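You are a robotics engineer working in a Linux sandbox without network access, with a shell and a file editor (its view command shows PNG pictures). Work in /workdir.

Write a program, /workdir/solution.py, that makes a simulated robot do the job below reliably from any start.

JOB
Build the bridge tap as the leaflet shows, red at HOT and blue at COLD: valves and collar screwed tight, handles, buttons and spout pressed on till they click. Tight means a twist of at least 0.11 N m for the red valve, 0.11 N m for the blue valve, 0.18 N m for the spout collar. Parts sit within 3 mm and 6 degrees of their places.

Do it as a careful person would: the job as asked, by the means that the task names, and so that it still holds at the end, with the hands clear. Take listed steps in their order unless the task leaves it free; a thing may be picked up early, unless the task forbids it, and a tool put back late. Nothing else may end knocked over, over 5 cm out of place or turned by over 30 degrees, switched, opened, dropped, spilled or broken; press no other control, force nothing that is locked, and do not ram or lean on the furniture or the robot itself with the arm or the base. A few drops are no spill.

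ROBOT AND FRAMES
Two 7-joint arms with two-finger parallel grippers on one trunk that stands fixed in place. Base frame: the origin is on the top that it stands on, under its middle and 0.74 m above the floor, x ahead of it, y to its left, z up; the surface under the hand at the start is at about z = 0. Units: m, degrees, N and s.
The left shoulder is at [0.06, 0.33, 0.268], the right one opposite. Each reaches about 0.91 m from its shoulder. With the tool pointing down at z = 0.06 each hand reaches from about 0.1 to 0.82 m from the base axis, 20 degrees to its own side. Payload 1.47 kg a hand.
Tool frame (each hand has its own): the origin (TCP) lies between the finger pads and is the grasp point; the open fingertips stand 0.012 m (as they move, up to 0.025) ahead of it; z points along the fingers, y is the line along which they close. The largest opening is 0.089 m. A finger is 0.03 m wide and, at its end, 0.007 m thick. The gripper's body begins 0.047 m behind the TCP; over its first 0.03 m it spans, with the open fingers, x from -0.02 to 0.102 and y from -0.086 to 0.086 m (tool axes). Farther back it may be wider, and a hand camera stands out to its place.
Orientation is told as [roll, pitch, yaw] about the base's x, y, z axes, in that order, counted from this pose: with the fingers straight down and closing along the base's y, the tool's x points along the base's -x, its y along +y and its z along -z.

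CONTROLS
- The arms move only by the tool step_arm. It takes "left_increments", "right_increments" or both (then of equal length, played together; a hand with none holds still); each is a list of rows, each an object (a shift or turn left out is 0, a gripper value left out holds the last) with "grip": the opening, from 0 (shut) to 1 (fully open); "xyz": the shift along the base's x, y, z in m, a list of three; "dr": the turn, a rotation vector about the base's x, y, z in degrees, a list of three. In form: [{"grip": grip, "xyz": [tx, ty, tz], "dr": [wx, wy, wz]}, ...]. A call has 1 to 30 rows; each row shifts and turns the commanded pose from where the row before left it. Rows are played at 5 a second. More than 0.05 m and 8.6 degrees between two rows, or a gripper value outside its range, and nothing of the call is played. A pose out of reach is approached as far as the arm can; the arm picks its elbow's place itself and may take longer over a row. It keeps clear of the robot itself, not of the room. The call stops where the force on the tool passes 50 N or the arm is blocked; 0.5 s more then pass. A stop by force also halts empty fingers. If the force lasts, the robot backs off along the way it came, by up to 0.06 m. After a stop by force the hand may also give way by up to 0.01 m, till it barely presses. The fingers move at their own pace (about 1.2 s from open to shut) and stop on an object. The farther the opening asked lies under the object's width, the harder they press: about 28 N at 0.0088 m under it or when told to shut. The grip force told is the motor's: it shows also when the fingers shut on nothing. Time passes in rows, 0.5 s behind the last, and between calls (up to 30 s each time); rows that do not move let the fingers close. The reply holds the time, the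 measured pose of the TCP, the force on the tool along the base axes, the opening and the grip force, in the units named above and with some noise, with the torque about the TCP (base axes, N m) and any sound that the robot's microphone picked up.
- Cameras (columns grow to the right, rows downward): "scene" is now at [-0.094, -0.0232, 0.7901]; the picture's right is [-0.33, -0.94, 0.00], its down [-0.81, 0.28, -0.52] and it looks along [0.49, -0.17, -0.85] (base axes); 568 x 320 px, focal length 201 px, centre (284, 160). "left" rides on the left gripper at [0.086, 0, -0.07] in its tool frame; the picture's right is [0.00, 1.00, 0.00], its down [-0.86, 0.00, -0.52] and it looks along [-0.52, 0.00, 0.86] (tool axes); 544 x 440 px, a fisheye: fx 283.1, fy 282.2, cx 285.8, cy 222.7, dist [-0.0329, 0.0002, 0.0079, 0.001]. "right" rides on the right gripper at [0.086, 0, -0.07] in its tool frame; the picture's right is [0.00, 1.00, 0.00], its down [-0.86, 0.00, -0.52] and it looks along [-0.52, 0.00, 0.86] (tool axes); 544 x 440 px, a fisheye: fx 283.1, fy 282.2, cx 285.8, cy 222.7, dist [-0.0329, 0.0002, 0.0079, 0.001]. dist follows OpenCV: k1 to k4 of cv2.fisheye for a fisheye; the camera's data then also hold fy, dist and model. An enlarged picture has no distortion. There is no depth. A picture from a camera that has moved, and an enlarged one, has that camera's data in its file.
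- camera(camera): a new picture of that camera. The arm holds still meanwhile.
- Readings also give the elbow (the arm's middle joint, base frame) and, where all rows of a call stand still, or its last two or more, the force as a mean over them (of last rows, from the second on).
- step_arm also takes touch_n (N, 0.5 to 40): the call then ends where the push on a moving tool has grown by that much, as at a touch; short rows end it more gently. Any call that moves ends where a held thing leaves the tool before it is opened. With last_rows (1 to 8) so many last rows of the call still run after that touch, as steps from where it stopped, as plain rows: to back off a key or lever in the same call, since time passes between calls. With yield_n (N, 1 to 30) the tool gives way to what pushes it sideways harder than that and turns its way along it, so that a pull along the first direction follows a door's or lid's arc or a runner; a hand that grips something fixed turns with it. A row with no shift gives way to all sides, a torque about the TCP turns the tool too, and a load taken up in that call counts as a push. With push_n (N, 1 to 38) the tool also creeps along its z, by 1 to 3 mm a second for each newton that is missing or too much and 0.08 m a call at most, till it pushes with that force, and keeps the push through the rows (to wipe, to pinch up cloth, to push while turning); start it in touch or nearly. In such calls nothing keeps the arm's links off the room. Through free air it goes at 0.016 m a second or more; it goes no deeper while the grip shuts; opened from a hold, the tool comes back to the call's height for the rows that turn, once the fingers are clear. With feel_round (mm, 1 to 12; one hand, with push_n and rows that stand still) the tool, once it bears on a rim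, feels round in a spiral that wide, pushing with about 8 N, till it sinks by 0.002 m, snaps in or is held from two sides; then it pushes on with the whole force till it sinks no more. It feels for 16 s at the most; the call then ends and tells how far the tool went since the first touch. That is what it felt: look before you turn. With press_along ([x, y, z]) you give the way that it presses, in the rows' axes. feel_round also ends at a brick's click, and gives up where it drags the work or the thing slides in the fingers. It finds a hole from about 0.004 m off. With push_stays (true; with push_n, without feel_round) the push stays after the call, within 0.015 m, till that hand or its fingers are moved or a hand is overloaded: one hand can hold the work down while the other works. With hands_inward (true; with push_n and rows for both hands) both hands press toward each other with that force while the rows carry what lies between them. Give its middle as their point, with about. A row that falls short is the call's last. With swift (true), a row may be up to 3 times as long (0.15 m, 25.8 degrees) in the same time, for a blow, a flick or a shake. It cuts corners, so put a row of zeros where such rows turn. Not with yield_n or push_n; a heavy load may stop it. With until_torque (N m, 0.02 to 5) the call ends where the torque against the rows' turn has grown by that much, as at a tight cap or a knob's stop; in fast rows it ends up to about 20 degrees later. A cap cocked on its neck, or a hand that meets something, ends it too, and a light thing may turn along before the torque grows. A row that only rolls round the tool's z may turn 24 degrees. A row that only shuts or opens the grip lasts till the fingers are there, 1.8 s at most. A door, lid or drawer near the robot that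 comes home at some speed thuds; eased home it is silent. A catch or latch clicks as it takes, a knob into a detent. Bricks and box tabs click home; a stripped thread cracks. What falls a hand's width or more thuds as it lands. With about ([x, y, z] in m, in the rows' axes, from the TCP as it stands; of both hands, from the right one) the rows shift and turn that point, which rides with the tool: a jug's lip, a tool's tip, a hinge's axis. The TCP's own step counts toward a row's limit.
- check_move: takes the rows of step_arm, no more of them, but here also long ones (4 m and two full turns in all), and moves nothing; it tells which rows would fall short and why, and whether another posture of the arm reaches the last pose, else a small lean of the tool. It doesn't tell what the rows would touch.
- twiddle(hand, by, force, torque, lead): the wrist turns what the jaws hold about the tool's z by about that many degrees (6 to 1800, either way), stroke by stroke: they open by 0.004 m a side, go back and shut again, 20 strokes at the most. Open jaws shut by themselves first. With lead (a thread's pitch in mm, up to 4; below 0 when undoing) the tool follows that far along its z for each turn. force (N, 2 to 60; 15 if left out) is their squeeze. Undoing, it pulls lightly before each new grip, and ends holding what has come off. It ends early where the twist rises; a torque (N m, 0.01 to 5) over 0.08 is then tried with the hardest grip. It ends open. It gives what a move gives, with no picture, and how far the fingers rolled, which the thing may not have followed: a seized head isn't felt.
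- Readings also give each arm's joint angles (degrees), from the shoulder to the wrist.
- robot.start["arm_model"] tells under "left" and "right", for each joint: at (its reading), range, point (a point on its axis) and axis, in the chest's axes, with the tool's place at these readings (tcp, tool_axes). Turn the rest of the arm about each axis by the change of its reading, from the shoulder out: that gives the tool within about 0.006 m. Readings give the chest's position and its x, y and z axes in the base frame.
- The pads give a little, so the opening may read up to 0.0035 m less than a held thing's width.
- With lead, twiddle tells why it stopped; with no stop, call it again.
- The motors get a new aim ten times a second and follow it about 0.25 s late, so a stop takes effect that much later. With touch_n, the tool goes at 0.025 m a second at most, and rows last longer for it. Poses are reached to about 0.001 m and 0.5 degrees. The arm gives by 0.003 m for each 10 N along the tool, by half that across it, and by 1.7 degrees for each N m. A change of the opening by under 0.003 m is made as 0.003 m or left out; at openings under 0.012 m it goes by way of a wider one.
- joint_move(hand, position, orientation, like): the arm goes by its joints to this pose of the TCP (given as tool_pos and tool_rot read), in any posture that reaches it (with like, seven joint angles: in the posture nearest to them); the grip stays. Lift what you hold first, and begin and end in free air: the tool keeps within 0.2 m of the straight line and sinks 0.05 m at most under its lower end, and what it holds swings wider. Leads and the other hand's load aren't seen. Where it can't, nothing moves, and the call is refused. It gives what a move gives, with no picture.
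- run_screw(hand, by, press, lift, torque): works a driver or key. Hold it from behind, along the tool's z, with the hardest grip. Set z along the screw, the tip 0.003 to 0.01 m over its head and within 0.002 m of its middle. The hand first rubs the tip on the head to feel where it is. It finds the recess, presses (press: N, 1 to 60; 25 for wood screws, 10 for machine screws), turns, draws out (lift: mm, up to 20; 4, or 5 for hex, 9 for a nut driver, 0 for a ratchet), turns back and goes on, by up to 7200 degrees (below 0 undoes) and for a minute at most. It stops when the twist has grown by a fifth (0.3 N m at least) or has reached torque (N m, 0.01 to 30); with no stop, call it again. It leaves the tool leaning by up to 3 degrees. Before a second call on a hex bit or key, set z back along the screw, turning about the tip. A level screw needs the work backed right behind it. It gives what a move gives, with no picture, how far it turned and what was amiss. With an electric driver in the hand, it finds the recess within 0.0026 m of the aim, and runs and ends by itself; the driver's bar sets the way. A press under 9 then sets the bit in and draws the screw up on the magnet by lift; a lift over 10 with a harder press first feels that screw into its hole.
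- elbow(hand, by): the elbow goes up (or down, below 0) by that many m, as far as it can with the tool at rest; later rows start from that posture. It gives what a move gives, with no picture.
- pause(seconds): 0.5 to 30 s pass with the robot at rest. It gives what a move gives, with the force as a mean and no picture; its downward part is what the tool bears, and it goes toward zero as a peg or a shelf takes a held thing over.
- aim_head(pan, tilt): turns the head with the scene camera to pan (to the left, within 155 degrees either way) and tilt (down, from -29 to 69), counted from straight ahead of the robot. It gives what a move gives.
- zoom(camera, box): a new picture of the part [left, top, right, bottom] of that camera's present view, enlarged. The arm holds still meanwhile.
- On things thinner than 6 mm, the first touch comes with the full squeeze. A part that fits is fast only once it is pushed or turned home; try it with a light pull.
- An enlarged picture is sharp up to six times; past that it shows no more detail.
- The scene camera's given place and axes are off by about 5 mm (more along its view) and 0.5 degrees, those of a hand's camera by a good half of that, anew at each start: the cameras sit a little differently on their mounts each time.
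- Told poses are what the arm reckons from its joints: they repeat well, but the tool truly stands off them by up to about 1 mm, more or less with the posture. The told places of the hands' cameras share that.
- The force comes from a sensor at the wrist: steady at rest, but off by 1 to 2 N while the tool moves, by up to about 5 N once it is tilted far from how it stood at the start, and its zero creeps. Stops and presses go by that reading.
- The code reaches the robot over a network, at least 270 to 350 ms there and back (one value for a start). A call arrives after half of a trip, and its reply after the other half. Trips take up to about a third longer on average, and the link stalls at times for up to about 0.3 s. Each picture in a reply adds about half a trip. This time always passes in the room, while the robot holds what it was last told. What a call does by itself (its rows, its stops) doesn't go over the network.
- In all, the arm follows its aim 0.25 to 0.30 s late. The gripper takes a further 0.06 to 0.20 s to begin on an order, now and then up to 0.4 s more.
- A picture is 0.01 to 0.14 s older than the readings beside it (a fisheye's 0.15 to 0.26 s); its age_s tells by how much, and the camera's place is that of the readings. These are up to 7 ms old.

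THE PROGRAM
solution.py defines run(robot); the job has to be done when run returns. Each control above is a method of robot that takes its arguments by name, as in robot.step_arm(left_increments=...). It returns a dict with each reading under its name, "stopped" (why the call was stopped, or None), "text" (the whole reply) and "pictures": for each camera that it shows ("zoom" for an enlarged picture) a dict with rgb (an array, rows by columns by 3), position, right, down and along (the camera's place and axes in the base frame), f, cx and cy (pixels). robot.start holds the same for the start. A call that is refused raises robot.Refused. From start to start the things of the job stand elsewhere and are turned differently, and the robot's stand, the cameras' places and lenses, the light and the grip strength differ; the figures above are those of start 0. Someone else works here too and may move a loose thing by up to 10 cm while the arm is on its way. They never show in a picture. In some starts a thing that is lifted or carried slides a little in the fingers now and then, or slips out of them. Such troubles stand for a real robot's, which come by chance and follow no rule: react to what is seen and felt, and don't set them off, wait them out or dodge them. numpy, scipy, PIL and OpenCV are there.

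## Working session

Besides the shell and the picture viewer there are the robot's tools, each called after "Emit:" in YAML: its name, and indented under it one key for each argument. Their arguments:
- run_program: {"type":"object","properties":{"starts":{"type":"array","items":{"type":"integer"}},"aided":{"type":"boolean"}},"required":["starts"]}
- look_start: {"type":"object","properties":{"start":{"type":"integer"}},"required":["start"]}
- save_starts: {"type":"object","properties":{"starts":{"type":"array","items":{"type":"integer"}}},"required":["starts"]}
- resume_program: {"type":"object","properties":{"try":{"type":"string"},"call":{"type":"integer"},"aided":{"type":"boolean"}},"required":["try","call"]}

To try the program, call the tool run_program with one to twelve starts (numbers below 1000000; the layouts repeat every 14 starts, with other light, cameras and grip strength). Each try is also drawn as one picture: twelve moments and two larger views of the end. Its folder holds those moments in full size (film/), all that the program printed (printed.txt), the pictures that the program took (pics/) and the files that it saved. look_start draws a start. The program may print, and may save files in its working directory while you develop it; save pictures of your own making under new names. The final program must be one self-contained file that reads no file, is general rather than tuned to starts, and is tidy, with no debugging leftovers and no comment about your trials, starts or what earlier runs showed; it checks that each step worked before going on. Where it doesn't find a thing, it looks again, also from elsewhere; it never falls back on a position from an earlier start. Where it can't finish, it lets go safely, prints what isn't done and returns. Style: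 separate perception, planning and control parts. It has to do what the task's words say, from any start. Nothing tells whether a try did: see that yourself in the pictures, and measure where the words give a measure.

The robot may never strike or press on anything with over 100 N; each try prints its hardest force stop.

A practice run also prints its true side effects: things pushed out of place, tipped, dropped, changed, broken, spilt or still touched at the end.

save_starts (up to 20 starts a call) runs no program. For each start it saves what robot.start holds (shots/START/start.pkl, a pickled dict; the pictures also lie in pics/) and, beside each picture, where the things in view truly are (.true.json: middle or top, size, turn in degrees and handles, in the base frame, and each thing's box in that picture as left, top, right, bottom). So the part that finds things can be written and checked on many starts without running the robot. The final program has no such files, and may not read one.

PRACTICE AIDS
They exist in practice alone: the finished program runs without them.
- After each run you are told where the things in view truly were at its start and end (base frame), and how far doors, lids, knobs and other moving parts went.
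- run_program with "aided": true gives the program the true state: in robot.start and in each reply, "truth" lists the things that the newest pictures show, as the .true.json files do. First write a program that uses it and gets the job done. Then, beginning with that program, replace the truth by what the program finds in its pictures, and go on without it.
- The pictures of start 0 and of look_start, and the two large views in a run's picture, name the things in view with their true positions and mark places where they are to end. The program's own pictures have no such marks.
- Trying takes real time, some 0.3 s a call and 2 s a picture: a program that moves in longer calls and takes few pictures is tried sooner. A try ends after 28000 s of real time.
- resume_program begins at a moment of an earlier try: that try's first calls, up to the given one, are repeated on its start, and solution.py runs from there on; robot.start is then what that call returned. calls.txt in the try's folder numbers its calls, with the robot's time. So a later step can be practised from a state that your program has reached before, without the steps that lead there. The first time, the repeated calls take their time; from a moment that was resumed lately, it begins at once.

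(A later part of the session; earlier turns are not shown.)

```bash
cd /workdir && wc -l src/*.py exp/*.py *.py && ls runs | tail -30
```

```text
   260 src/a_head.py
   149 src/b_parts.py
   136 src/c_vision.py
    44 src/d_table.py
   164 src/e_arm.py
   168 src/f_plan.py
    52 src/g_grasp.py
    35 src/g_look.py
   129 src/h_control.py
    73 exp/base.py
    17 exp/e1.py
    25 exp/e10.py
    35 exp/e11.py
    16 exp/e12.py
    18 exp/e13.py
    14 exp/e14.py
    23 exp/e15.py
    26 exp/e2.py
    38 exp/e3.py
    22 exp/e4.py
    43 exp/e5.py
    25 exp/e6.py
    23 exp/e7.py
    13 exp/e8.py
    24 exp/e9.py
    65 exp/lab.py
    17 exp/s1.py
    36 c1.py
    40 c2.py
    32 c3.py
    37 c4.py
    27 c5.py
    35 calib.py
    32 carve.py
    34 carve2.py
    20 dev.py
    10 lay.py
    32 mock.py
    14 mont.py
    15 ov.py
  1154 solution.py
    16 t1.py
  3188 total
005_start1
006_start1
007_start4
008_start1
009_start1
010_start1
011_start15
011_start29
011_start43
012_start29
013_start29
014_start29
015_start29
016_start29
017_start29
018_start29
019_start29
020_start29
021_start14
021_start16
021_start17
021_start18
021_start19
021_start20
021_start21
021_start22
021_start23
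021_start24
021_start25
021_start29
```

```bash
cd /workdir && cat src/a_head.py src/b_parts.py
```

```text
"""Builds the bridge tap: valves, shrouds, handles, buttons, bush, collar, spout.

The file has five parts: geometry, perception, planning, control and the job.
Lengths are in metres unless a name says otherwise; poses are 4 x 4 matrices.
"""
import functools
import itertools
from dataclasses import dataclass

import cv2
import numpy as np
from scipy.spatial import ConvexHull
from scipy.spatial.distance import cdist
from scipy.spatial.transform import Rotation

MM = 0.001
UP = np.array([0.0, 0.0, 1.0])
TOOL_DOWN = np.diag([-1.0, 1.0, -1.0])
HANDS = ("left", "right")
COLOURS = ("table", "copper", "wood", "brass", "red", "blue", "white", "dark")


class Trouble(Exception):
    """A step did not work; the text says why."""


class Refusal(Trouble):
    """The robot would not do a move."""


# ======================================================================
# GEOMETRY
# ======================================================================

def unit(v):
    v = np.asarray(v, float)
    return v / np.maximum(np.linalg.norm(v, axis=-1, keepdims=True), 1e-12)


def pose(position=(0, 0, 0), axes=None):
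    T = np.eye(4)
    T[:3, 3] = position
    if axes is not None:
        T[:3, :3] = axes
    return T


def spin(axis, degrees):
    """The rotation matrix of a turn about an axis."""
    return Rotation.from_rotvec(unit(axis) * np.radians(degrees)).as_matrix()


def turned(axis, degrees):
    return pose(axes=spin(axis, degrees))


def inverse(T):
    return pose(-T[:3, :3].T @ T[:3, 3], T[:3, :3].T)


def apply(T, points):
    return np.asarray(points, float) @ T[:3, :3].T + T[:3, 3]


def shifted(T, shift):
    return pose(T[:3, 3] + shift, T[:3, :3])


def raised(T, height):
    return shifted(T, UP * height)


def nudged(T, step):
    """T shifted by step[:3] and turned about its own origin by the rotation vector step[3:]."""
    return pose(T[:3, 3] + step[:3], Rotation.from_rotvec(step[3:]).as_matrix() @ T[:3, :3])


def difference(goal, T):
    """The step with which nudged takes T to goal."""
    turn = Rotation.from_matrix(goal[:3, :3] @ T[:3, :3].T).as_rotvec()
    return np.r_[goal[:3, 3] - T[:3, 3], turn]


def axes_from(z, x):
    """Right-handed axes with this z and with x as near to the given one as can be."""
    z = unit(z)
    y = unit(np.cross(z, x))
    return np.column_stack([np.cross(y, z), y, z])


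def level(degrees):
    """The level direction with this compass angle."""
    return np.array([np.cos(np.radians(degrees)), np.sin(np.radians(degrees)), 0.0])


def heading(v):
    return np.degrees(np.arctan2(v[1], v[0]))


def angle(a, b):
    return np.degrees(np.arccos(np.clip(unit(a) @ unit(b), -1, 1)))


def wrap(degrees, period=360.0):
    return (degrees + period / 2) % period - period / 2


def apart(a, b):
    """The level distance between two points."""
    return float(np.hypot(a[0] - b[0], a[1] - b[1]))


class Lathe:
    """A body turned about z. Profiles are (radius, height) pairs in mm, from the foot up."""

    def __init__(self, outer, bore=None, sides=48, place=None, colour="copper"):
        self.outer = np.array(outer, float) * MM
        solid = [(0, outer[0][1]), (0, outer[-1][1])]
        self.bore = np.array(bore or solid, float) * MM
        self.sides, self.colour = sides, colour
        self.place = np.eye(4) if place is None else place

    def rings(self, profile):
        a = np.arange(self.sides) * 2 * np.pi / self.sides
        return np.array([np.c_[r * np.cos(a), r * np.sin(a), np.full(self.sides, z)] for r, z in profile])

    def edges(self):
        """Both ends of each edge and the normals of the two faces that meet there."""
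        profile = np.vstack([self.outer, self.bore[::-1]])
        rings = self.rings(profile)
        above, beside = np.roll(rings, -1, 0), np.roll(rings, -1, 1)
        faces = unit(np.cross(np.roll(above, -1, 1) - rings, above - beside))
        round_ = profile[:, 0] > 0
        steep = (np.abs(np.roll(profile[:, 1], -1) - profile[:, 1]) > 1e-5) & round_
        hoops = [a[round_].reshape(-1, 3) for a in (rings, beside, faces, np.roll(faces, 1, 0))]
        seams = [a[steep].reshape(-1, 3) for a in (rings, above, faces, np.roll(faces, 1, 1))]
        return [np.vstack(pair) for pair in zip(hoops, seams)]

    def holds(self, p, skin):
        r = np.hypot(p[..., 0], p[..., 1])
        z = p[..., 2]
        inner = np.interp(z, self.bore[:, 1], self.bore[:, 0])
        return ((z > self.outer[0, 1] + skin) & (z < self.outer[-1, 1] - skin)
                & (r < np.interp(z, self.outer[:, 1], self.outer[:, 0]) - skin)
                & ((r > inner + skin) | (inner == 0)))

    def lumps(self):
        """Point sets whose convex hulls make up the body."""
        rings = self.rings(self.outer)[:, ::max(1, self.sides // 24)]
        return [rings[i:i + 2].reshape(-1, 3) for i in range(len(rings) - 1)]

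    def block(self):
        """The pose, half sizes and corner radius of a rounded box around the body."""
        low, high = self.outer[[0, -1], 1]
        return self.place @ pose(UP * (low + high) / 2), (0, 0, (high - low) / 2), self.outer[:, 0].max()


class Prism:
    """A convex outline (anticlockwise, mm) drawn out along z between two heights."""

    def __init__(self, outline, low, high, place=None, colour="wood"):
        self.outline = np.array(outline, float) * MM
        self.low, self.high = min(low, high) * MM, max(low, high) * MM
        side = unit(np.roll(self.outline, -1, 0) - self.outline)
        self.normals = np.c_[side[:, 1], -side[:, 0], np.zeros(len(side))]
        self.place = np.eye(4) if place is None else place
        self.colour = colour

    def ring(self, z):
        return np.c_[self.outline, np.full(len(self.outline), z)]

    def edges(self):
        foot, top, up = self.ring(self.low), self.ring(self.high), np.tile(UP, (len(self.outline), 1))
        return [np.vstack(column) for column in zip(
            (foot, np.roll(foot, -1, 0), self.normals, -up), (top, np.roll(top, -1, 0), self.normals, up),
            (foot, top, self.normals, np.roll(self.normals, 1, 0)))]

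    def holds(self, p, skin):
        sides = (self.outline * self.normals[:, :2]).sum(1)
        return (p[:, 2] > self.low + skin) & (p[:, 2] < self.high - skin) & (p @ self.normals.T < sides - skin).all(1)

    def lumps(self):
        return [np.vstack([self.ring(self.low), self.ring(self.high)])]

    def block(self):
        low, high = np.r_[self.outline.min(0), self.low], np.r_[self.outline.max(0), self.high]
        return self.place @ pose((low + high) / 2), (high - low) / 2, 0.0


def rectangle(x0, x1, y0, y1, corner=0.0):
    """The outline of a rectangle, with rounded corners if a radius is given."""
    centres = ((x1 - corner, y1 - corner), (x0 + corner, y1 - corner),
               (x0 + corner, y0 + corner), (x1 - corner, y0 + corner))
    return [(x, y) + corner * level(90 * k + a)[:2]
            for k, (x, y) in enumerate(centres) for a in ((0, 30, 60, 90) if corner else (0,))]


class Shape:
    """A rigid thing made of pieces, with sample points along all of its edges."""

    def __init__(self, pieces, spacing=0.0015):
        self.pieces = pieces
        rows = []
        for index, piece in enumerate(pieces):
            start, end, left, right = piece.edges()
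            count = np.maximum(1, (np.linalg.norm(end - start, axis=1) / spacing + 0.13).astype(int))
            edge = np.repeat(np.arange(len(count)), count)
            along = np.concatenate([(np.arange(n) + 0.5) / n for n in count])[:, None]
            axes = piece.place[:3, :3].T
            rows.append((apply(piece.place, start[edge] * (1 - along) + end[edge] * along),
                         unit(end - start)[edge] @ axes, left[edge] @ axes, right[edge] @ axes,
                         np.full(len(edge), index)))
        self.points, self.tangents, self.left, self.right, self.owner = (
            np.concatenate(column) for column in zip(*rows))
        self.sharp = (self.left * self.right).sum(1) < np.cos(np.radians(38))
        self.lumps = [(apply(p.place, lump), p.colour) for p in pieces for lump in p.lumps()]
        self.blocks = [piece.block() for piece in pieces]
        self.cloud = np.vstack([lump for lump, _ in self.lumps])
        self.middle = (self.cloud.min(0) + self.cloud.max(0)) / 2
        self.radius = np.linalg.norm(self.cloud - self.middle, axis=1).max()

    def skin(self):
        """Points spread over the surface, their normals and colours, and the area that each stands for."""
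        hulls = [(ConvexHull(lump, qhull_options="QJ"), colour) for lump, colour in self.lumps]
        corners = np.vstack([hull.points[hull.simplices] for hull, _ in hulls])
        normals = np.vstack([hull.equations[:, :3] for hull, _ in hulls])
        colours = np.concatenate([np.full(len(hull.simplices), COLOURS.index(c)) for hull, c in hulls])
        areas = np.linalg.norm(np.cross(corners[:, 1] - corners[:, 0], corners[:, 2] - corners[:, 0]), axis=1) / 2
        face = np.searchsorted(np.cumsum(areas), (np.arange(4000) + 0.5) / 4000 * areas.sum())
        points = np.einsum("nk,nki->ni", np.random.default_rng(0).dirichlet((1, 1, 1), len(face)), corners[face])
        true = np.flatnonzero(self.holds(points - 0.0005 * normals[face], 0)
                              & ~self.holds(points + 0.0005 * normals[face], 0))
        kept = true[np.linspace(0, len(true) - 1, 240).astype(int)]
        return points[kept], normals[face[kept]], colours[face[kept]], areas.sum() * len(true) / 4000 / len(kept)

    def holds(self, points, skin=0.0003):
        flat = points.reshape(-1, 3)
        near = np.flatnonzero(((flat > self.cloud.min(0) + min(skin, 0))
                               & (flat < self.cloud.max(0) - min(skin, 0))).all(1))
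        inside = np.zeros(len(flat), bool)
        for piece in self.pieces:
            inside[near] |= piece.holds(apply(inverse(piece.place), flat[near]), skin)
        return inside.reshape(points.shape[:-1])

    def hides(self, points, eye):
        """Which points this shape hides from an eye; all in the shape's own frame."""
        rays = unit(eye - points)
        middle = ((self.middle - points) * rays).sum(1)
        miss = np.linalg.norm(points + rays * middle[:, None] - self.middle, axis=1)
        half = np.sqrt(np.maximum(self.radius ** 2 - miss ** 2, 0))
        first = np.maximum(middle - half, 0.0005)
        last = np.minimum(middle + half, np.linalg.norm(eye - points, axis=1))
        hidden = np.zeros(len(points), bool)
        met = np.flatnonzero(last > first)
        depth = first[met, None] + (last - first)[met, None] * np.linspace(0, 1, 50) ** 1.6
        hidden[met] = self.holds(points[met, None] + rays[met, None] * depth[..., None]).any(1)
        return hidden


def fingertip(gap):
    """How far the fingertips stand ahead of the TCP at an opening."""
    return float(np.sqrt(0.055 ** 2 - (gap / 2 - 0.009) ** 2) - 0.0302)


@functools.lru_cache(maxsize=64)
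def fingers_shape(gap):
    """The ends of both fingers at an opening, in the tool frame."""
    half, tip, flat = gap / 2 / MM, fingertip(gap) / MM, turned((1, 0, 0), 90)
    layers = ((rectangle(-14.73, 14.73, tip - 38.5, tip - 1.15, 2.8), 0, 2),
              (rectangle(-16.1, 16.1, tip - 40, tip, 3.9), 2, 6.9),
              (rectangle(-8, 8, tip - 38, tip - 11.5), 6.9, 13.9))
    return Shape([Prism(face, side * (half + inner), side * (half + outer), flat, "dark")
                  for side in (-1, 1) for face, inner, outer in layers], 0.001)


def valve_shape(colour):
    return Shape([Lathe([(7.6, 0), (8.9, 1.4), (8.9, 20)], colour=colour),
                  Lathe([(13.88, 20), (13.88, 30.3)], sides=6, colour="brass"),
                  Lathe([(9.4, 30.3), (9.4, 42)], colour=colour),
                  Lathe([(4, 42), (4, 65), (3, 66)], sides=24, colour="brass")])


def handle_shape():
    ball = [(5.65 * np.cos(a), 24.2 + 5.65 * np.sin(a)) for a in np.radians([-35, -10, 10, 30, 50, 70, 89])]
    arms = [Lathe([(3.6, 9), (3.6, 20)] + ball, sides=24,
                  place=turned(UP, 90 * k) @ pose((0, 0, 0.012), spin((0, 1, 0), 90))) for k in range(4)]
    return Shape([Lathe([(10, 0), (10, 22)], [(0, 0), (0, 16), (6.3, 16), (6.3, 20.75), (7.6, 22)])] + arms)


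def button_shape(colour):
    return Shape([Lathe([(5.5, 0), (5.5, 5.6)], colour=colour),
                  Lathe([(9.5, 5.6), (9.5, 13.6), (8.2, 15.5)], colour=colour)])


def shroud_shape():
    return Shape([Lathe([(19.6, 0), (19.6, 3), (18.5, 5.5), (18.5, 20.8), (16.9, 26), (14, 29.5), (9, 31)],
                        [(4.7, 0), (4.7, 31)])])


def bush_shape():
    return Shape([Lathe([(12.6, 0), (12.6, 15.5), (15, 15.5), (15, 25)], [(9.3, 0), (9.3, 23.8), (10.5, 25)],
                        colour="white")])


def collar_shape():
    return Shape([Lathe([(20.9, 0), (20.9, 25.3)], [(16.5, 0), (16.5, 19.5), (9.55, 19.5), (9.55, 23.6), (11.2, 25.3)])])


def tube(points, radius):
    """A bent pipe along points given in mm."""
    points = np.array(points, float)
    return [Lathe([(radius, 0), (radius, np.linalg.norm(b - a))], sides=24,
                  place=pose(a * MM, axes_from(b - a, (0, 1, 0)))) for a, b in zip(points, points[1:])]


def spout_shape():
    bow = [(50 - 50 * np.cos(a), 0, 105.5 + 50 * np.sin(a)) for a in np.radians(np.arange(0, 181, 15))]
    return Shape([Lathe([(6.8, 0), (8.7, 2.6), (8.7, 30)], colour="brass"), Lathe([(13.4, 30), (13.4, 34), (11, 46)])]
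                 + tube([(0, 0, 46)] + bow + [(100, 0, 92.5)], 10.95)
                 + [Lathe([(11.8, 78.5), (11.8, 92.5)], place=pose((0.1, 0, 0)))], 0.002)


def tap_shape():
    pieces = [Prism(rectangle(-50, 50, -145, 145), 0, 29.5),
              Lathe([(19, 83.7), (19, 117.4)], [(0, 83.7), (0, 100), (13, 100), (13, 117.4)]),
              Lathe([(16, 117.4), (16, 129.6)], [(13, 117.4), (13, 128.7), (14.4, 129.6)], colour="brass")]
    for side in (-1, 1):
        foot = pose((0, side * 0.09, 0))
        pieces += [Lathe([(26, 29.5), (26, 31.5), (12.8, 40.5), (12.8, 83.5)], place=foot),
                   Lathe([(20, 83.5), (20, 115)], [(0, 83.5), (0, 92), (9.55, 92), (9.55, 113.25), (11.15, 115)],
                         place=foot),
                   Lathe([(10, 18), (10, 72)], sides=24, place=pose((0, 0, 0.094), spin((1, 0, 0), 90 * side)))]
    return Shape(pieces, 0.002)


def leaflet_shape():
    front = pose((-0.0965, 0, 0), spin((0, 1, 0), 29.7))
    return Shape([Prism(rectangle(0, 2, -210, 210), 0, 304, front, "white"),
                  Prism(rectangle(-95, 97, -210, 210), 0, 2, colour="white")], 0.005)


def mast_shape():
    """The robot's own camera mast, in the base frame."""
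    lean = pose((-0.005, 0, 0.115), spin((0, 1, 0), -9.8))
    return Shape([Lathe([(54, 0), (54, 70)], colour="dark"), Lathe([(33, 70), (33, 95)], colour="dark"),
                  Prism(rectangle(-118, 71, -33, 33), 93, 119, colour="dark"),
                  Lathe([(23, 0), (23, 600)], place=lean, colour="dark"),
                  Lathe([(80, 590), (80, 740)], place=lean, colour="dark")], 0.02)


def stretch(*corners):
    """Points 1 mm apart along a line through corners given as (x, z) in mm."""
    corners = np.array([(x, 0, z) for x, z in corners], float)
    return np.vstack([np.linspace(a, b, round(np.linalg.norm(b - a)), endpoint=False)
                      for a, b in zip(corners, corners[1:])] + [corners[-1]]) * MM


@dataclass(eq=False)
class Hold:
    """Where the fingers may take a part, in the part's frame turned by one of the azimuths.

    The pads close on a line with the given width and must cover so many of its points;
    no finger may reach below floor, where it would meet the part's seat.
    """
    width: float
    line: np.ndarray
    cover: int
    floor: float
    azimuths: tuple = tuple(range(0, 360, 15))


@dataclass(eq=False)
class Kind:
    """A sort of thing."""
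    name: str
    shape: Shape
    hold: Hold = None


@dataclass(eq=False)
class Thing:
    kind: Kind
    place: np.ndarray

    @property
    def middle(self):
        return apply(self.place, self.kind.shape.middle)


MAST = mast_shape()
TAP = Kind("tap", tap_shape())
LEAFLET = Kind("leaflet", leaflet_shape())
VALVE_BLOCK = Kind("valve block", Shape([Prism(rectangle(-55, 55, -25, 25), 0, 20)], 0.003))
SPOUT_BLOCK = Kind("spout block", Shape([Prism(rectangle(-60, 60, -35, 35), 0, 40)], 0.003))
VALVE_HOLD = Hold(0.0278, stretch((0, 20.5), (0, 29.5)), 6, 0.011)
BUTTON_HOLD = Hold(0.019, stretch((0, 6.5), (0, 13.5)), 4, 0.006)
RED_VALVE = Kind("red valve", valve_shape("red"), VALVE_HOLD)
BLUE_VALVE = Kind("blue valve", valve_shape("blue"), VALVE_HOLD)
SHROUD = Kind("valve shroud", shroud_shape(), Hold(0.037, stretch((0, 7), (0, 21)), 9, 0.005))
HANDLE = Kind("cross handle", handle_shape(), Hold(0.0455, stretch((-11, 12), (11, 12)), 23, 0.003, (45, 135, 225, 315)))
RED_BUTTON = Kind("red index button", button_shape("red"), BUTTON_HOLD)
BLUE_BUTTON = Kind("blue index button", button_shape("blue"), BUTTON_HOLD)
BUSH = Kind("nylon bush", bush_shape(), Hold(0.03, stretch((0, 16), (0, 25)), 6, 0.012))
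COLLAR = Kind("spout collar", collar_shape(), Hold(0.0418, stretch((0, 1), (0, 25)), 12, 0.003))
SPOUT = Kind("swan neck spout", spout_shape(),
             Hold(0.022, stretch((0, 45), (0, 110), (3.8, 129), (14.6, 145.4), (31, 156)), 20, 0.04, (0, 180)))
```

```bash
cd /workdir && cat src/c_vision.py src/d_table.py
```

```text
# ======================================================================
# PERCEPTION
# ======================================================================

class View:
    """A picture without distortion, with its camera's pose (x right, y down, z along).

    body holds spheres that covered the robot when it was taken, screens the shapes and poses
    of the fingers in front of the camera.
    """

    def __init__(self, picture, camera, body=np.zeros((0, 4)), screens=()):
        self.rgb, self.camera, self.body, self.screens = picture["rgb"], camera, body, tuple(screens)
        self.f, self.centre = picture["f"], np.array([picture["cx"], picture["cy"]]) - 0.5
        self.size = np.array(self.rgb.shape[1::-1])

    @property
    def eye(self):
        return self.camera[:3, 3]

    def tones(self):
        """Brightness and two colour ratios, on a log scale so that shade matters little."""
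        log = np.log(cv2.GaussianBlur(self.rgb.astype(np.float32), (0, 0), 0.8) + 24)
        r, g, b = np.moveaxis(log, 2, 0)
        return np.dstack([(r + g + b) / 3 * 0.6, (r - g) * 1.3, (g - b) * 0.7]).astype(np.float32)

    def blind(self):
        """Where the robot itself is in the picture."""
        pixels = np.stack(np.meshgrid(*(np.arange(1.5, n, 4) for n in self.size)), -1)
        mask = blocked(self.eye, self.rays(pixels), self.body + (0, 0, 0, 0.003)).astype(np.uint8)
        mask = cv2.resize(mask, tuple(self.size), interpolation=cv2.INTER_NEAREST)
        return silhouette(self, MAST, np.eye(4), mask) > 0

    def sees(self, pixels):
        """Which pixels are in the picture and not on the robot."""
        column, row = np.moveaxis(np.clip(pixels, 0, self.size - 1).astype(int), -1, 0)
        return self.shows(pixels) & ~self.blind[row, column]

    def commonest_tone(self, pixels):
        tones = self.tones[pixels[:, 1].astype(int), pixels[:, 0].astype(int)]
        tones = tones[::1 + len(tones) // 1000]
        alike = cdist(tones * (0.1, 1, 1), tones * (0.1, 1, 1)) < 0.05
        return np.median(tones[alike[alike.sum(1).argmax()]], axis=0)

    def project(self, points):
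        p = (np.asarray(points) - self.eye) @ self.camera[:3, :3]
        return self.centre + self.f * p[..., :2] / np.maximum(p[..., 2:], 0.005)

    def rays(self, pixels):
        xy = (np.asarray(pixels, float) - self.centre) / self.f
        return unit(np.concatenate([xy, np.ones_like(xy[..., :1])], -1) @ self.camera[:3, :3].T)

    def on_level(self, pixels, z):
        """Where these pixels lie if they are at this height."""
        rays = self.rays(pixels)
        return self.eye + rays * (z - self.eye[2]) / np.minimum(rays[..., 2:], -1e-3)

    def shows(self, pixels):
        return ((pixels > 2) & (pixels < self.size - 3)).all(-1)

    def scale(self, point):
        """Pixels for each metre at this point."""
        return self.f / max((point - self.eye) @ self.camera[:3, 2], 0.02)

    def sample(self, image, pixels):
        pixels = pixels.astype(np.float32)
        return cv2.remap(image, pixels[..., 0], pixels[..., 1], cv2.INTER_LINEAR,
                         borderMode=cv2.BORDER_REPLICATE)


def contour(view, shape, T, screens=(), most=400):
    """The samples of a shape that make edges in a view, their pixels and their normals there."""
    eye = apply(inverse(T), view.eye)
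    sight = eye - shape.points
    left, right = (shape.left * sight).sum(1) > 0, (shape.right * sight).sum(1) > 0
    index = np.flatnonzero((left != right) | (shape.sharp & left))
    index = index[view.sees(view.project(apply(T, shape.points[index])))]
    if len(index) > 2 * most:
        index = index[np.linspace(0, len(index) - 1, 2 * most).astype(int)]
    for screen, place in ((shape, T), *screens, *view.screens):
        into = inverse(place)
        index = index[~screen.hides(apply(into @ T, shape.points[index]), apply(into, view.eye))]
    pixels = view.project(apply(T, shape.points[index]))
    along = unit(view.project(apply(T, shape.points[index] + shape.tangents[index] * 1e-4)) - pixels)
    return index, pixels, np.c_[-along[:, 1], along[:, 0]]


def edge_strength(view, pixels, normals, offsets):
    """How sharply the picture changes across each contour point, at offsets along its normal."""
    along = np.c_[normals[:, 1], -normals[:, 0]][:, None]
    line = pixels[:, None] + normals[:, None] * np.r_[offsets[0] - 1, offsets, offsets[-1] + 1][:, None]
    tones = sum(view.sample(view.tones, line + along * s) for s in (-1.2, 0, 1.2)) / 3
    return np.linalg.norm(tones[:, 2:] - tones[:, :-2], axis=2)


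def nearest_edges(view, pixels, normals, reach):
    """For each contour point the offset of the likeliest edge within reach (pixels), and its weight."""
    offsets = np.arange(-np.ceil(reach) - 1, np.ceil(reach) + 2)
    strength = edge_strength(view, pixels, normals, offsets)
    before, middle, after = strength[:, :-2], strength[:, 1:-1], strength[:, 2:]
    merit = np.where((middle >= before) & (middle > after), middle / (middle + 0.06), 0)
    best = (merit * np.exp(-0.7 * (offsets[1:-1] / reach) ** 2)).argmax(1)
    rows = np.arange(len(pixels))
    a, b, c = before[rows, best], middle[rows, best], after[rows, best]
    fraction = np.clip(0.5 * (a - c) / np.minimum(a - 2 * b + c, -1e-9), -0.5, 0.5)
    return offsets[1:-1][best] + fraction, np.where(b > 0.018, merit[rows, best], 0)


def silhouette(view, shape, T, canvas=None):
    """Marks the pixels that a shape covers."""
    canvas = np.zeros(view.rgb.shape[:2], np.uint8) if canvas is None else canvas
    for lump, _ in shape.lumps:
        lump = apply(T, lump)
        depth = (lump - view.eye) @ view.camera[:3, 2] - 0.01
        ahead = depth > 0
        if not ahead.any() or np.linalg.norm(lump.mean(0) - view.eye) < np.ptp(lump, axis=0).min() / 2:
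            continue
        share = (depth[ahead, None] / (depth[ahead, None] - depth[~ahead]))[..., None]
        cuts = lump[ahead, None] * (1 - share) + lump[~ahead] * share
        corners = view.project(np.vstack([lump[ahead], cuts.reshape(-1, 3)]))
        cv2.fillConvexPoly(canvas, cv2.convexHull((corners * 8).astype(np.int32)), 255, shift=3)
    return canvas


def outline(view, shape, T, screens=(), most=400):
    """The part of the contour that stands against the background, with outward normals."""
    index, pixels, normals = contour(view, shape, T, screens, 3 * most)
    if len(index) == 0:
        return index, pixels, normals
    covered = view.sample(silhouette(view, shape, T), pixels[:, None] + normals[:, None] * [[-2.5], [2.5]]) > 128
    rim = covered[:, 0] != covered[:, 1]
    return index[rim], pixels[rim], (normals * np.where(covered[:, :1], 1, -1))[rim]


def blocked(eye, rays, spheres):
    """Which rays from an eye pass through one of the spheres."""
    towards = spheres[:, :3] - eye
    distance = np.linalg.norm(towards, axis=1)
    outside = distance > spheres[:, 3] + 0.012
    cones = np.sqrt(1 - (spheres[outside, 3] / distance[outside]) ** 2)
    return (rays @ unit(towards[outside]).T > cones).any(-1)


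def longest_gain(values):
    """The first and last index of the run of values with the greatest sum."""
    sums = np.r_[0, np.cumsum(values)]
    last = int((sums - np.minimum.accumulate(sums)).argmax())
    return int(sums[:last + 1].argmin()), max(last - 1, 0)


def find_table(view):
    """The table top: the rectangle around the robot's foot that has the colour seen there."""
    axis = np.arange(-1.5, 1.5, 0.01)
    grid = np.stack(np.meshgrid(axis, axis, [0.0], indexing="ij"), -1)[:, :, 0]
    near = view.project(grid[np.hypot(grid[..., 0] - 0.15, grid[..., 1]) < 0.3])
    tone = view.commonest_tone(near[view.sees(near)])
    alike = np.linalg.norm((view.tones - tone) * (0.1, 1, 1), axis=2) < 0.085
    evidence = np.where(view.blind, 0, np.where(alike, 1, -0.7)).astype(np.float32)

    def best_at(yaw):
        pixels = view.project(grid @ spin(UP, yaw).T)
        cells = view.sample(evidence, pixels) * view.shows(pixels) - 0.02
        y0, y1 = 120, 180
        for _ in range(3):
            x0, x1 = longest_gain(cells[:, y0:y1 + 1].sum(1))
            y0, y1 = longest_gain(cells[x0:x1 + 1].sum(0))
        return cells[x0:x1 + 1, y0:y1 + 1].sum(), yaw, axis[[x0, y0]], axis[[x1, y1]]

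    yaw = max((best_at(yaw) for yaw in range(-45, 45, 3)), key=lambda found: found[0])[1]
    _, yaw, low, high = max((best_at(yaw + d / 2) for d in range(-5, 6)), key=lambda found: found[0])
    centre, (depth, width) = spin(UP, yaw) @ np.r_[(low + high) / 2, 0], high - low + 0.01
    if depth > width:
        yaw, depth, width = yaw + 90, width, depth
    if depth < 0.3:
        raise Trouble("the table was not found")
    return Table(pose(centre, spin(UP, yaw if level(yaw) @ centre > 0 else yaw + 180)), depth, width)
```

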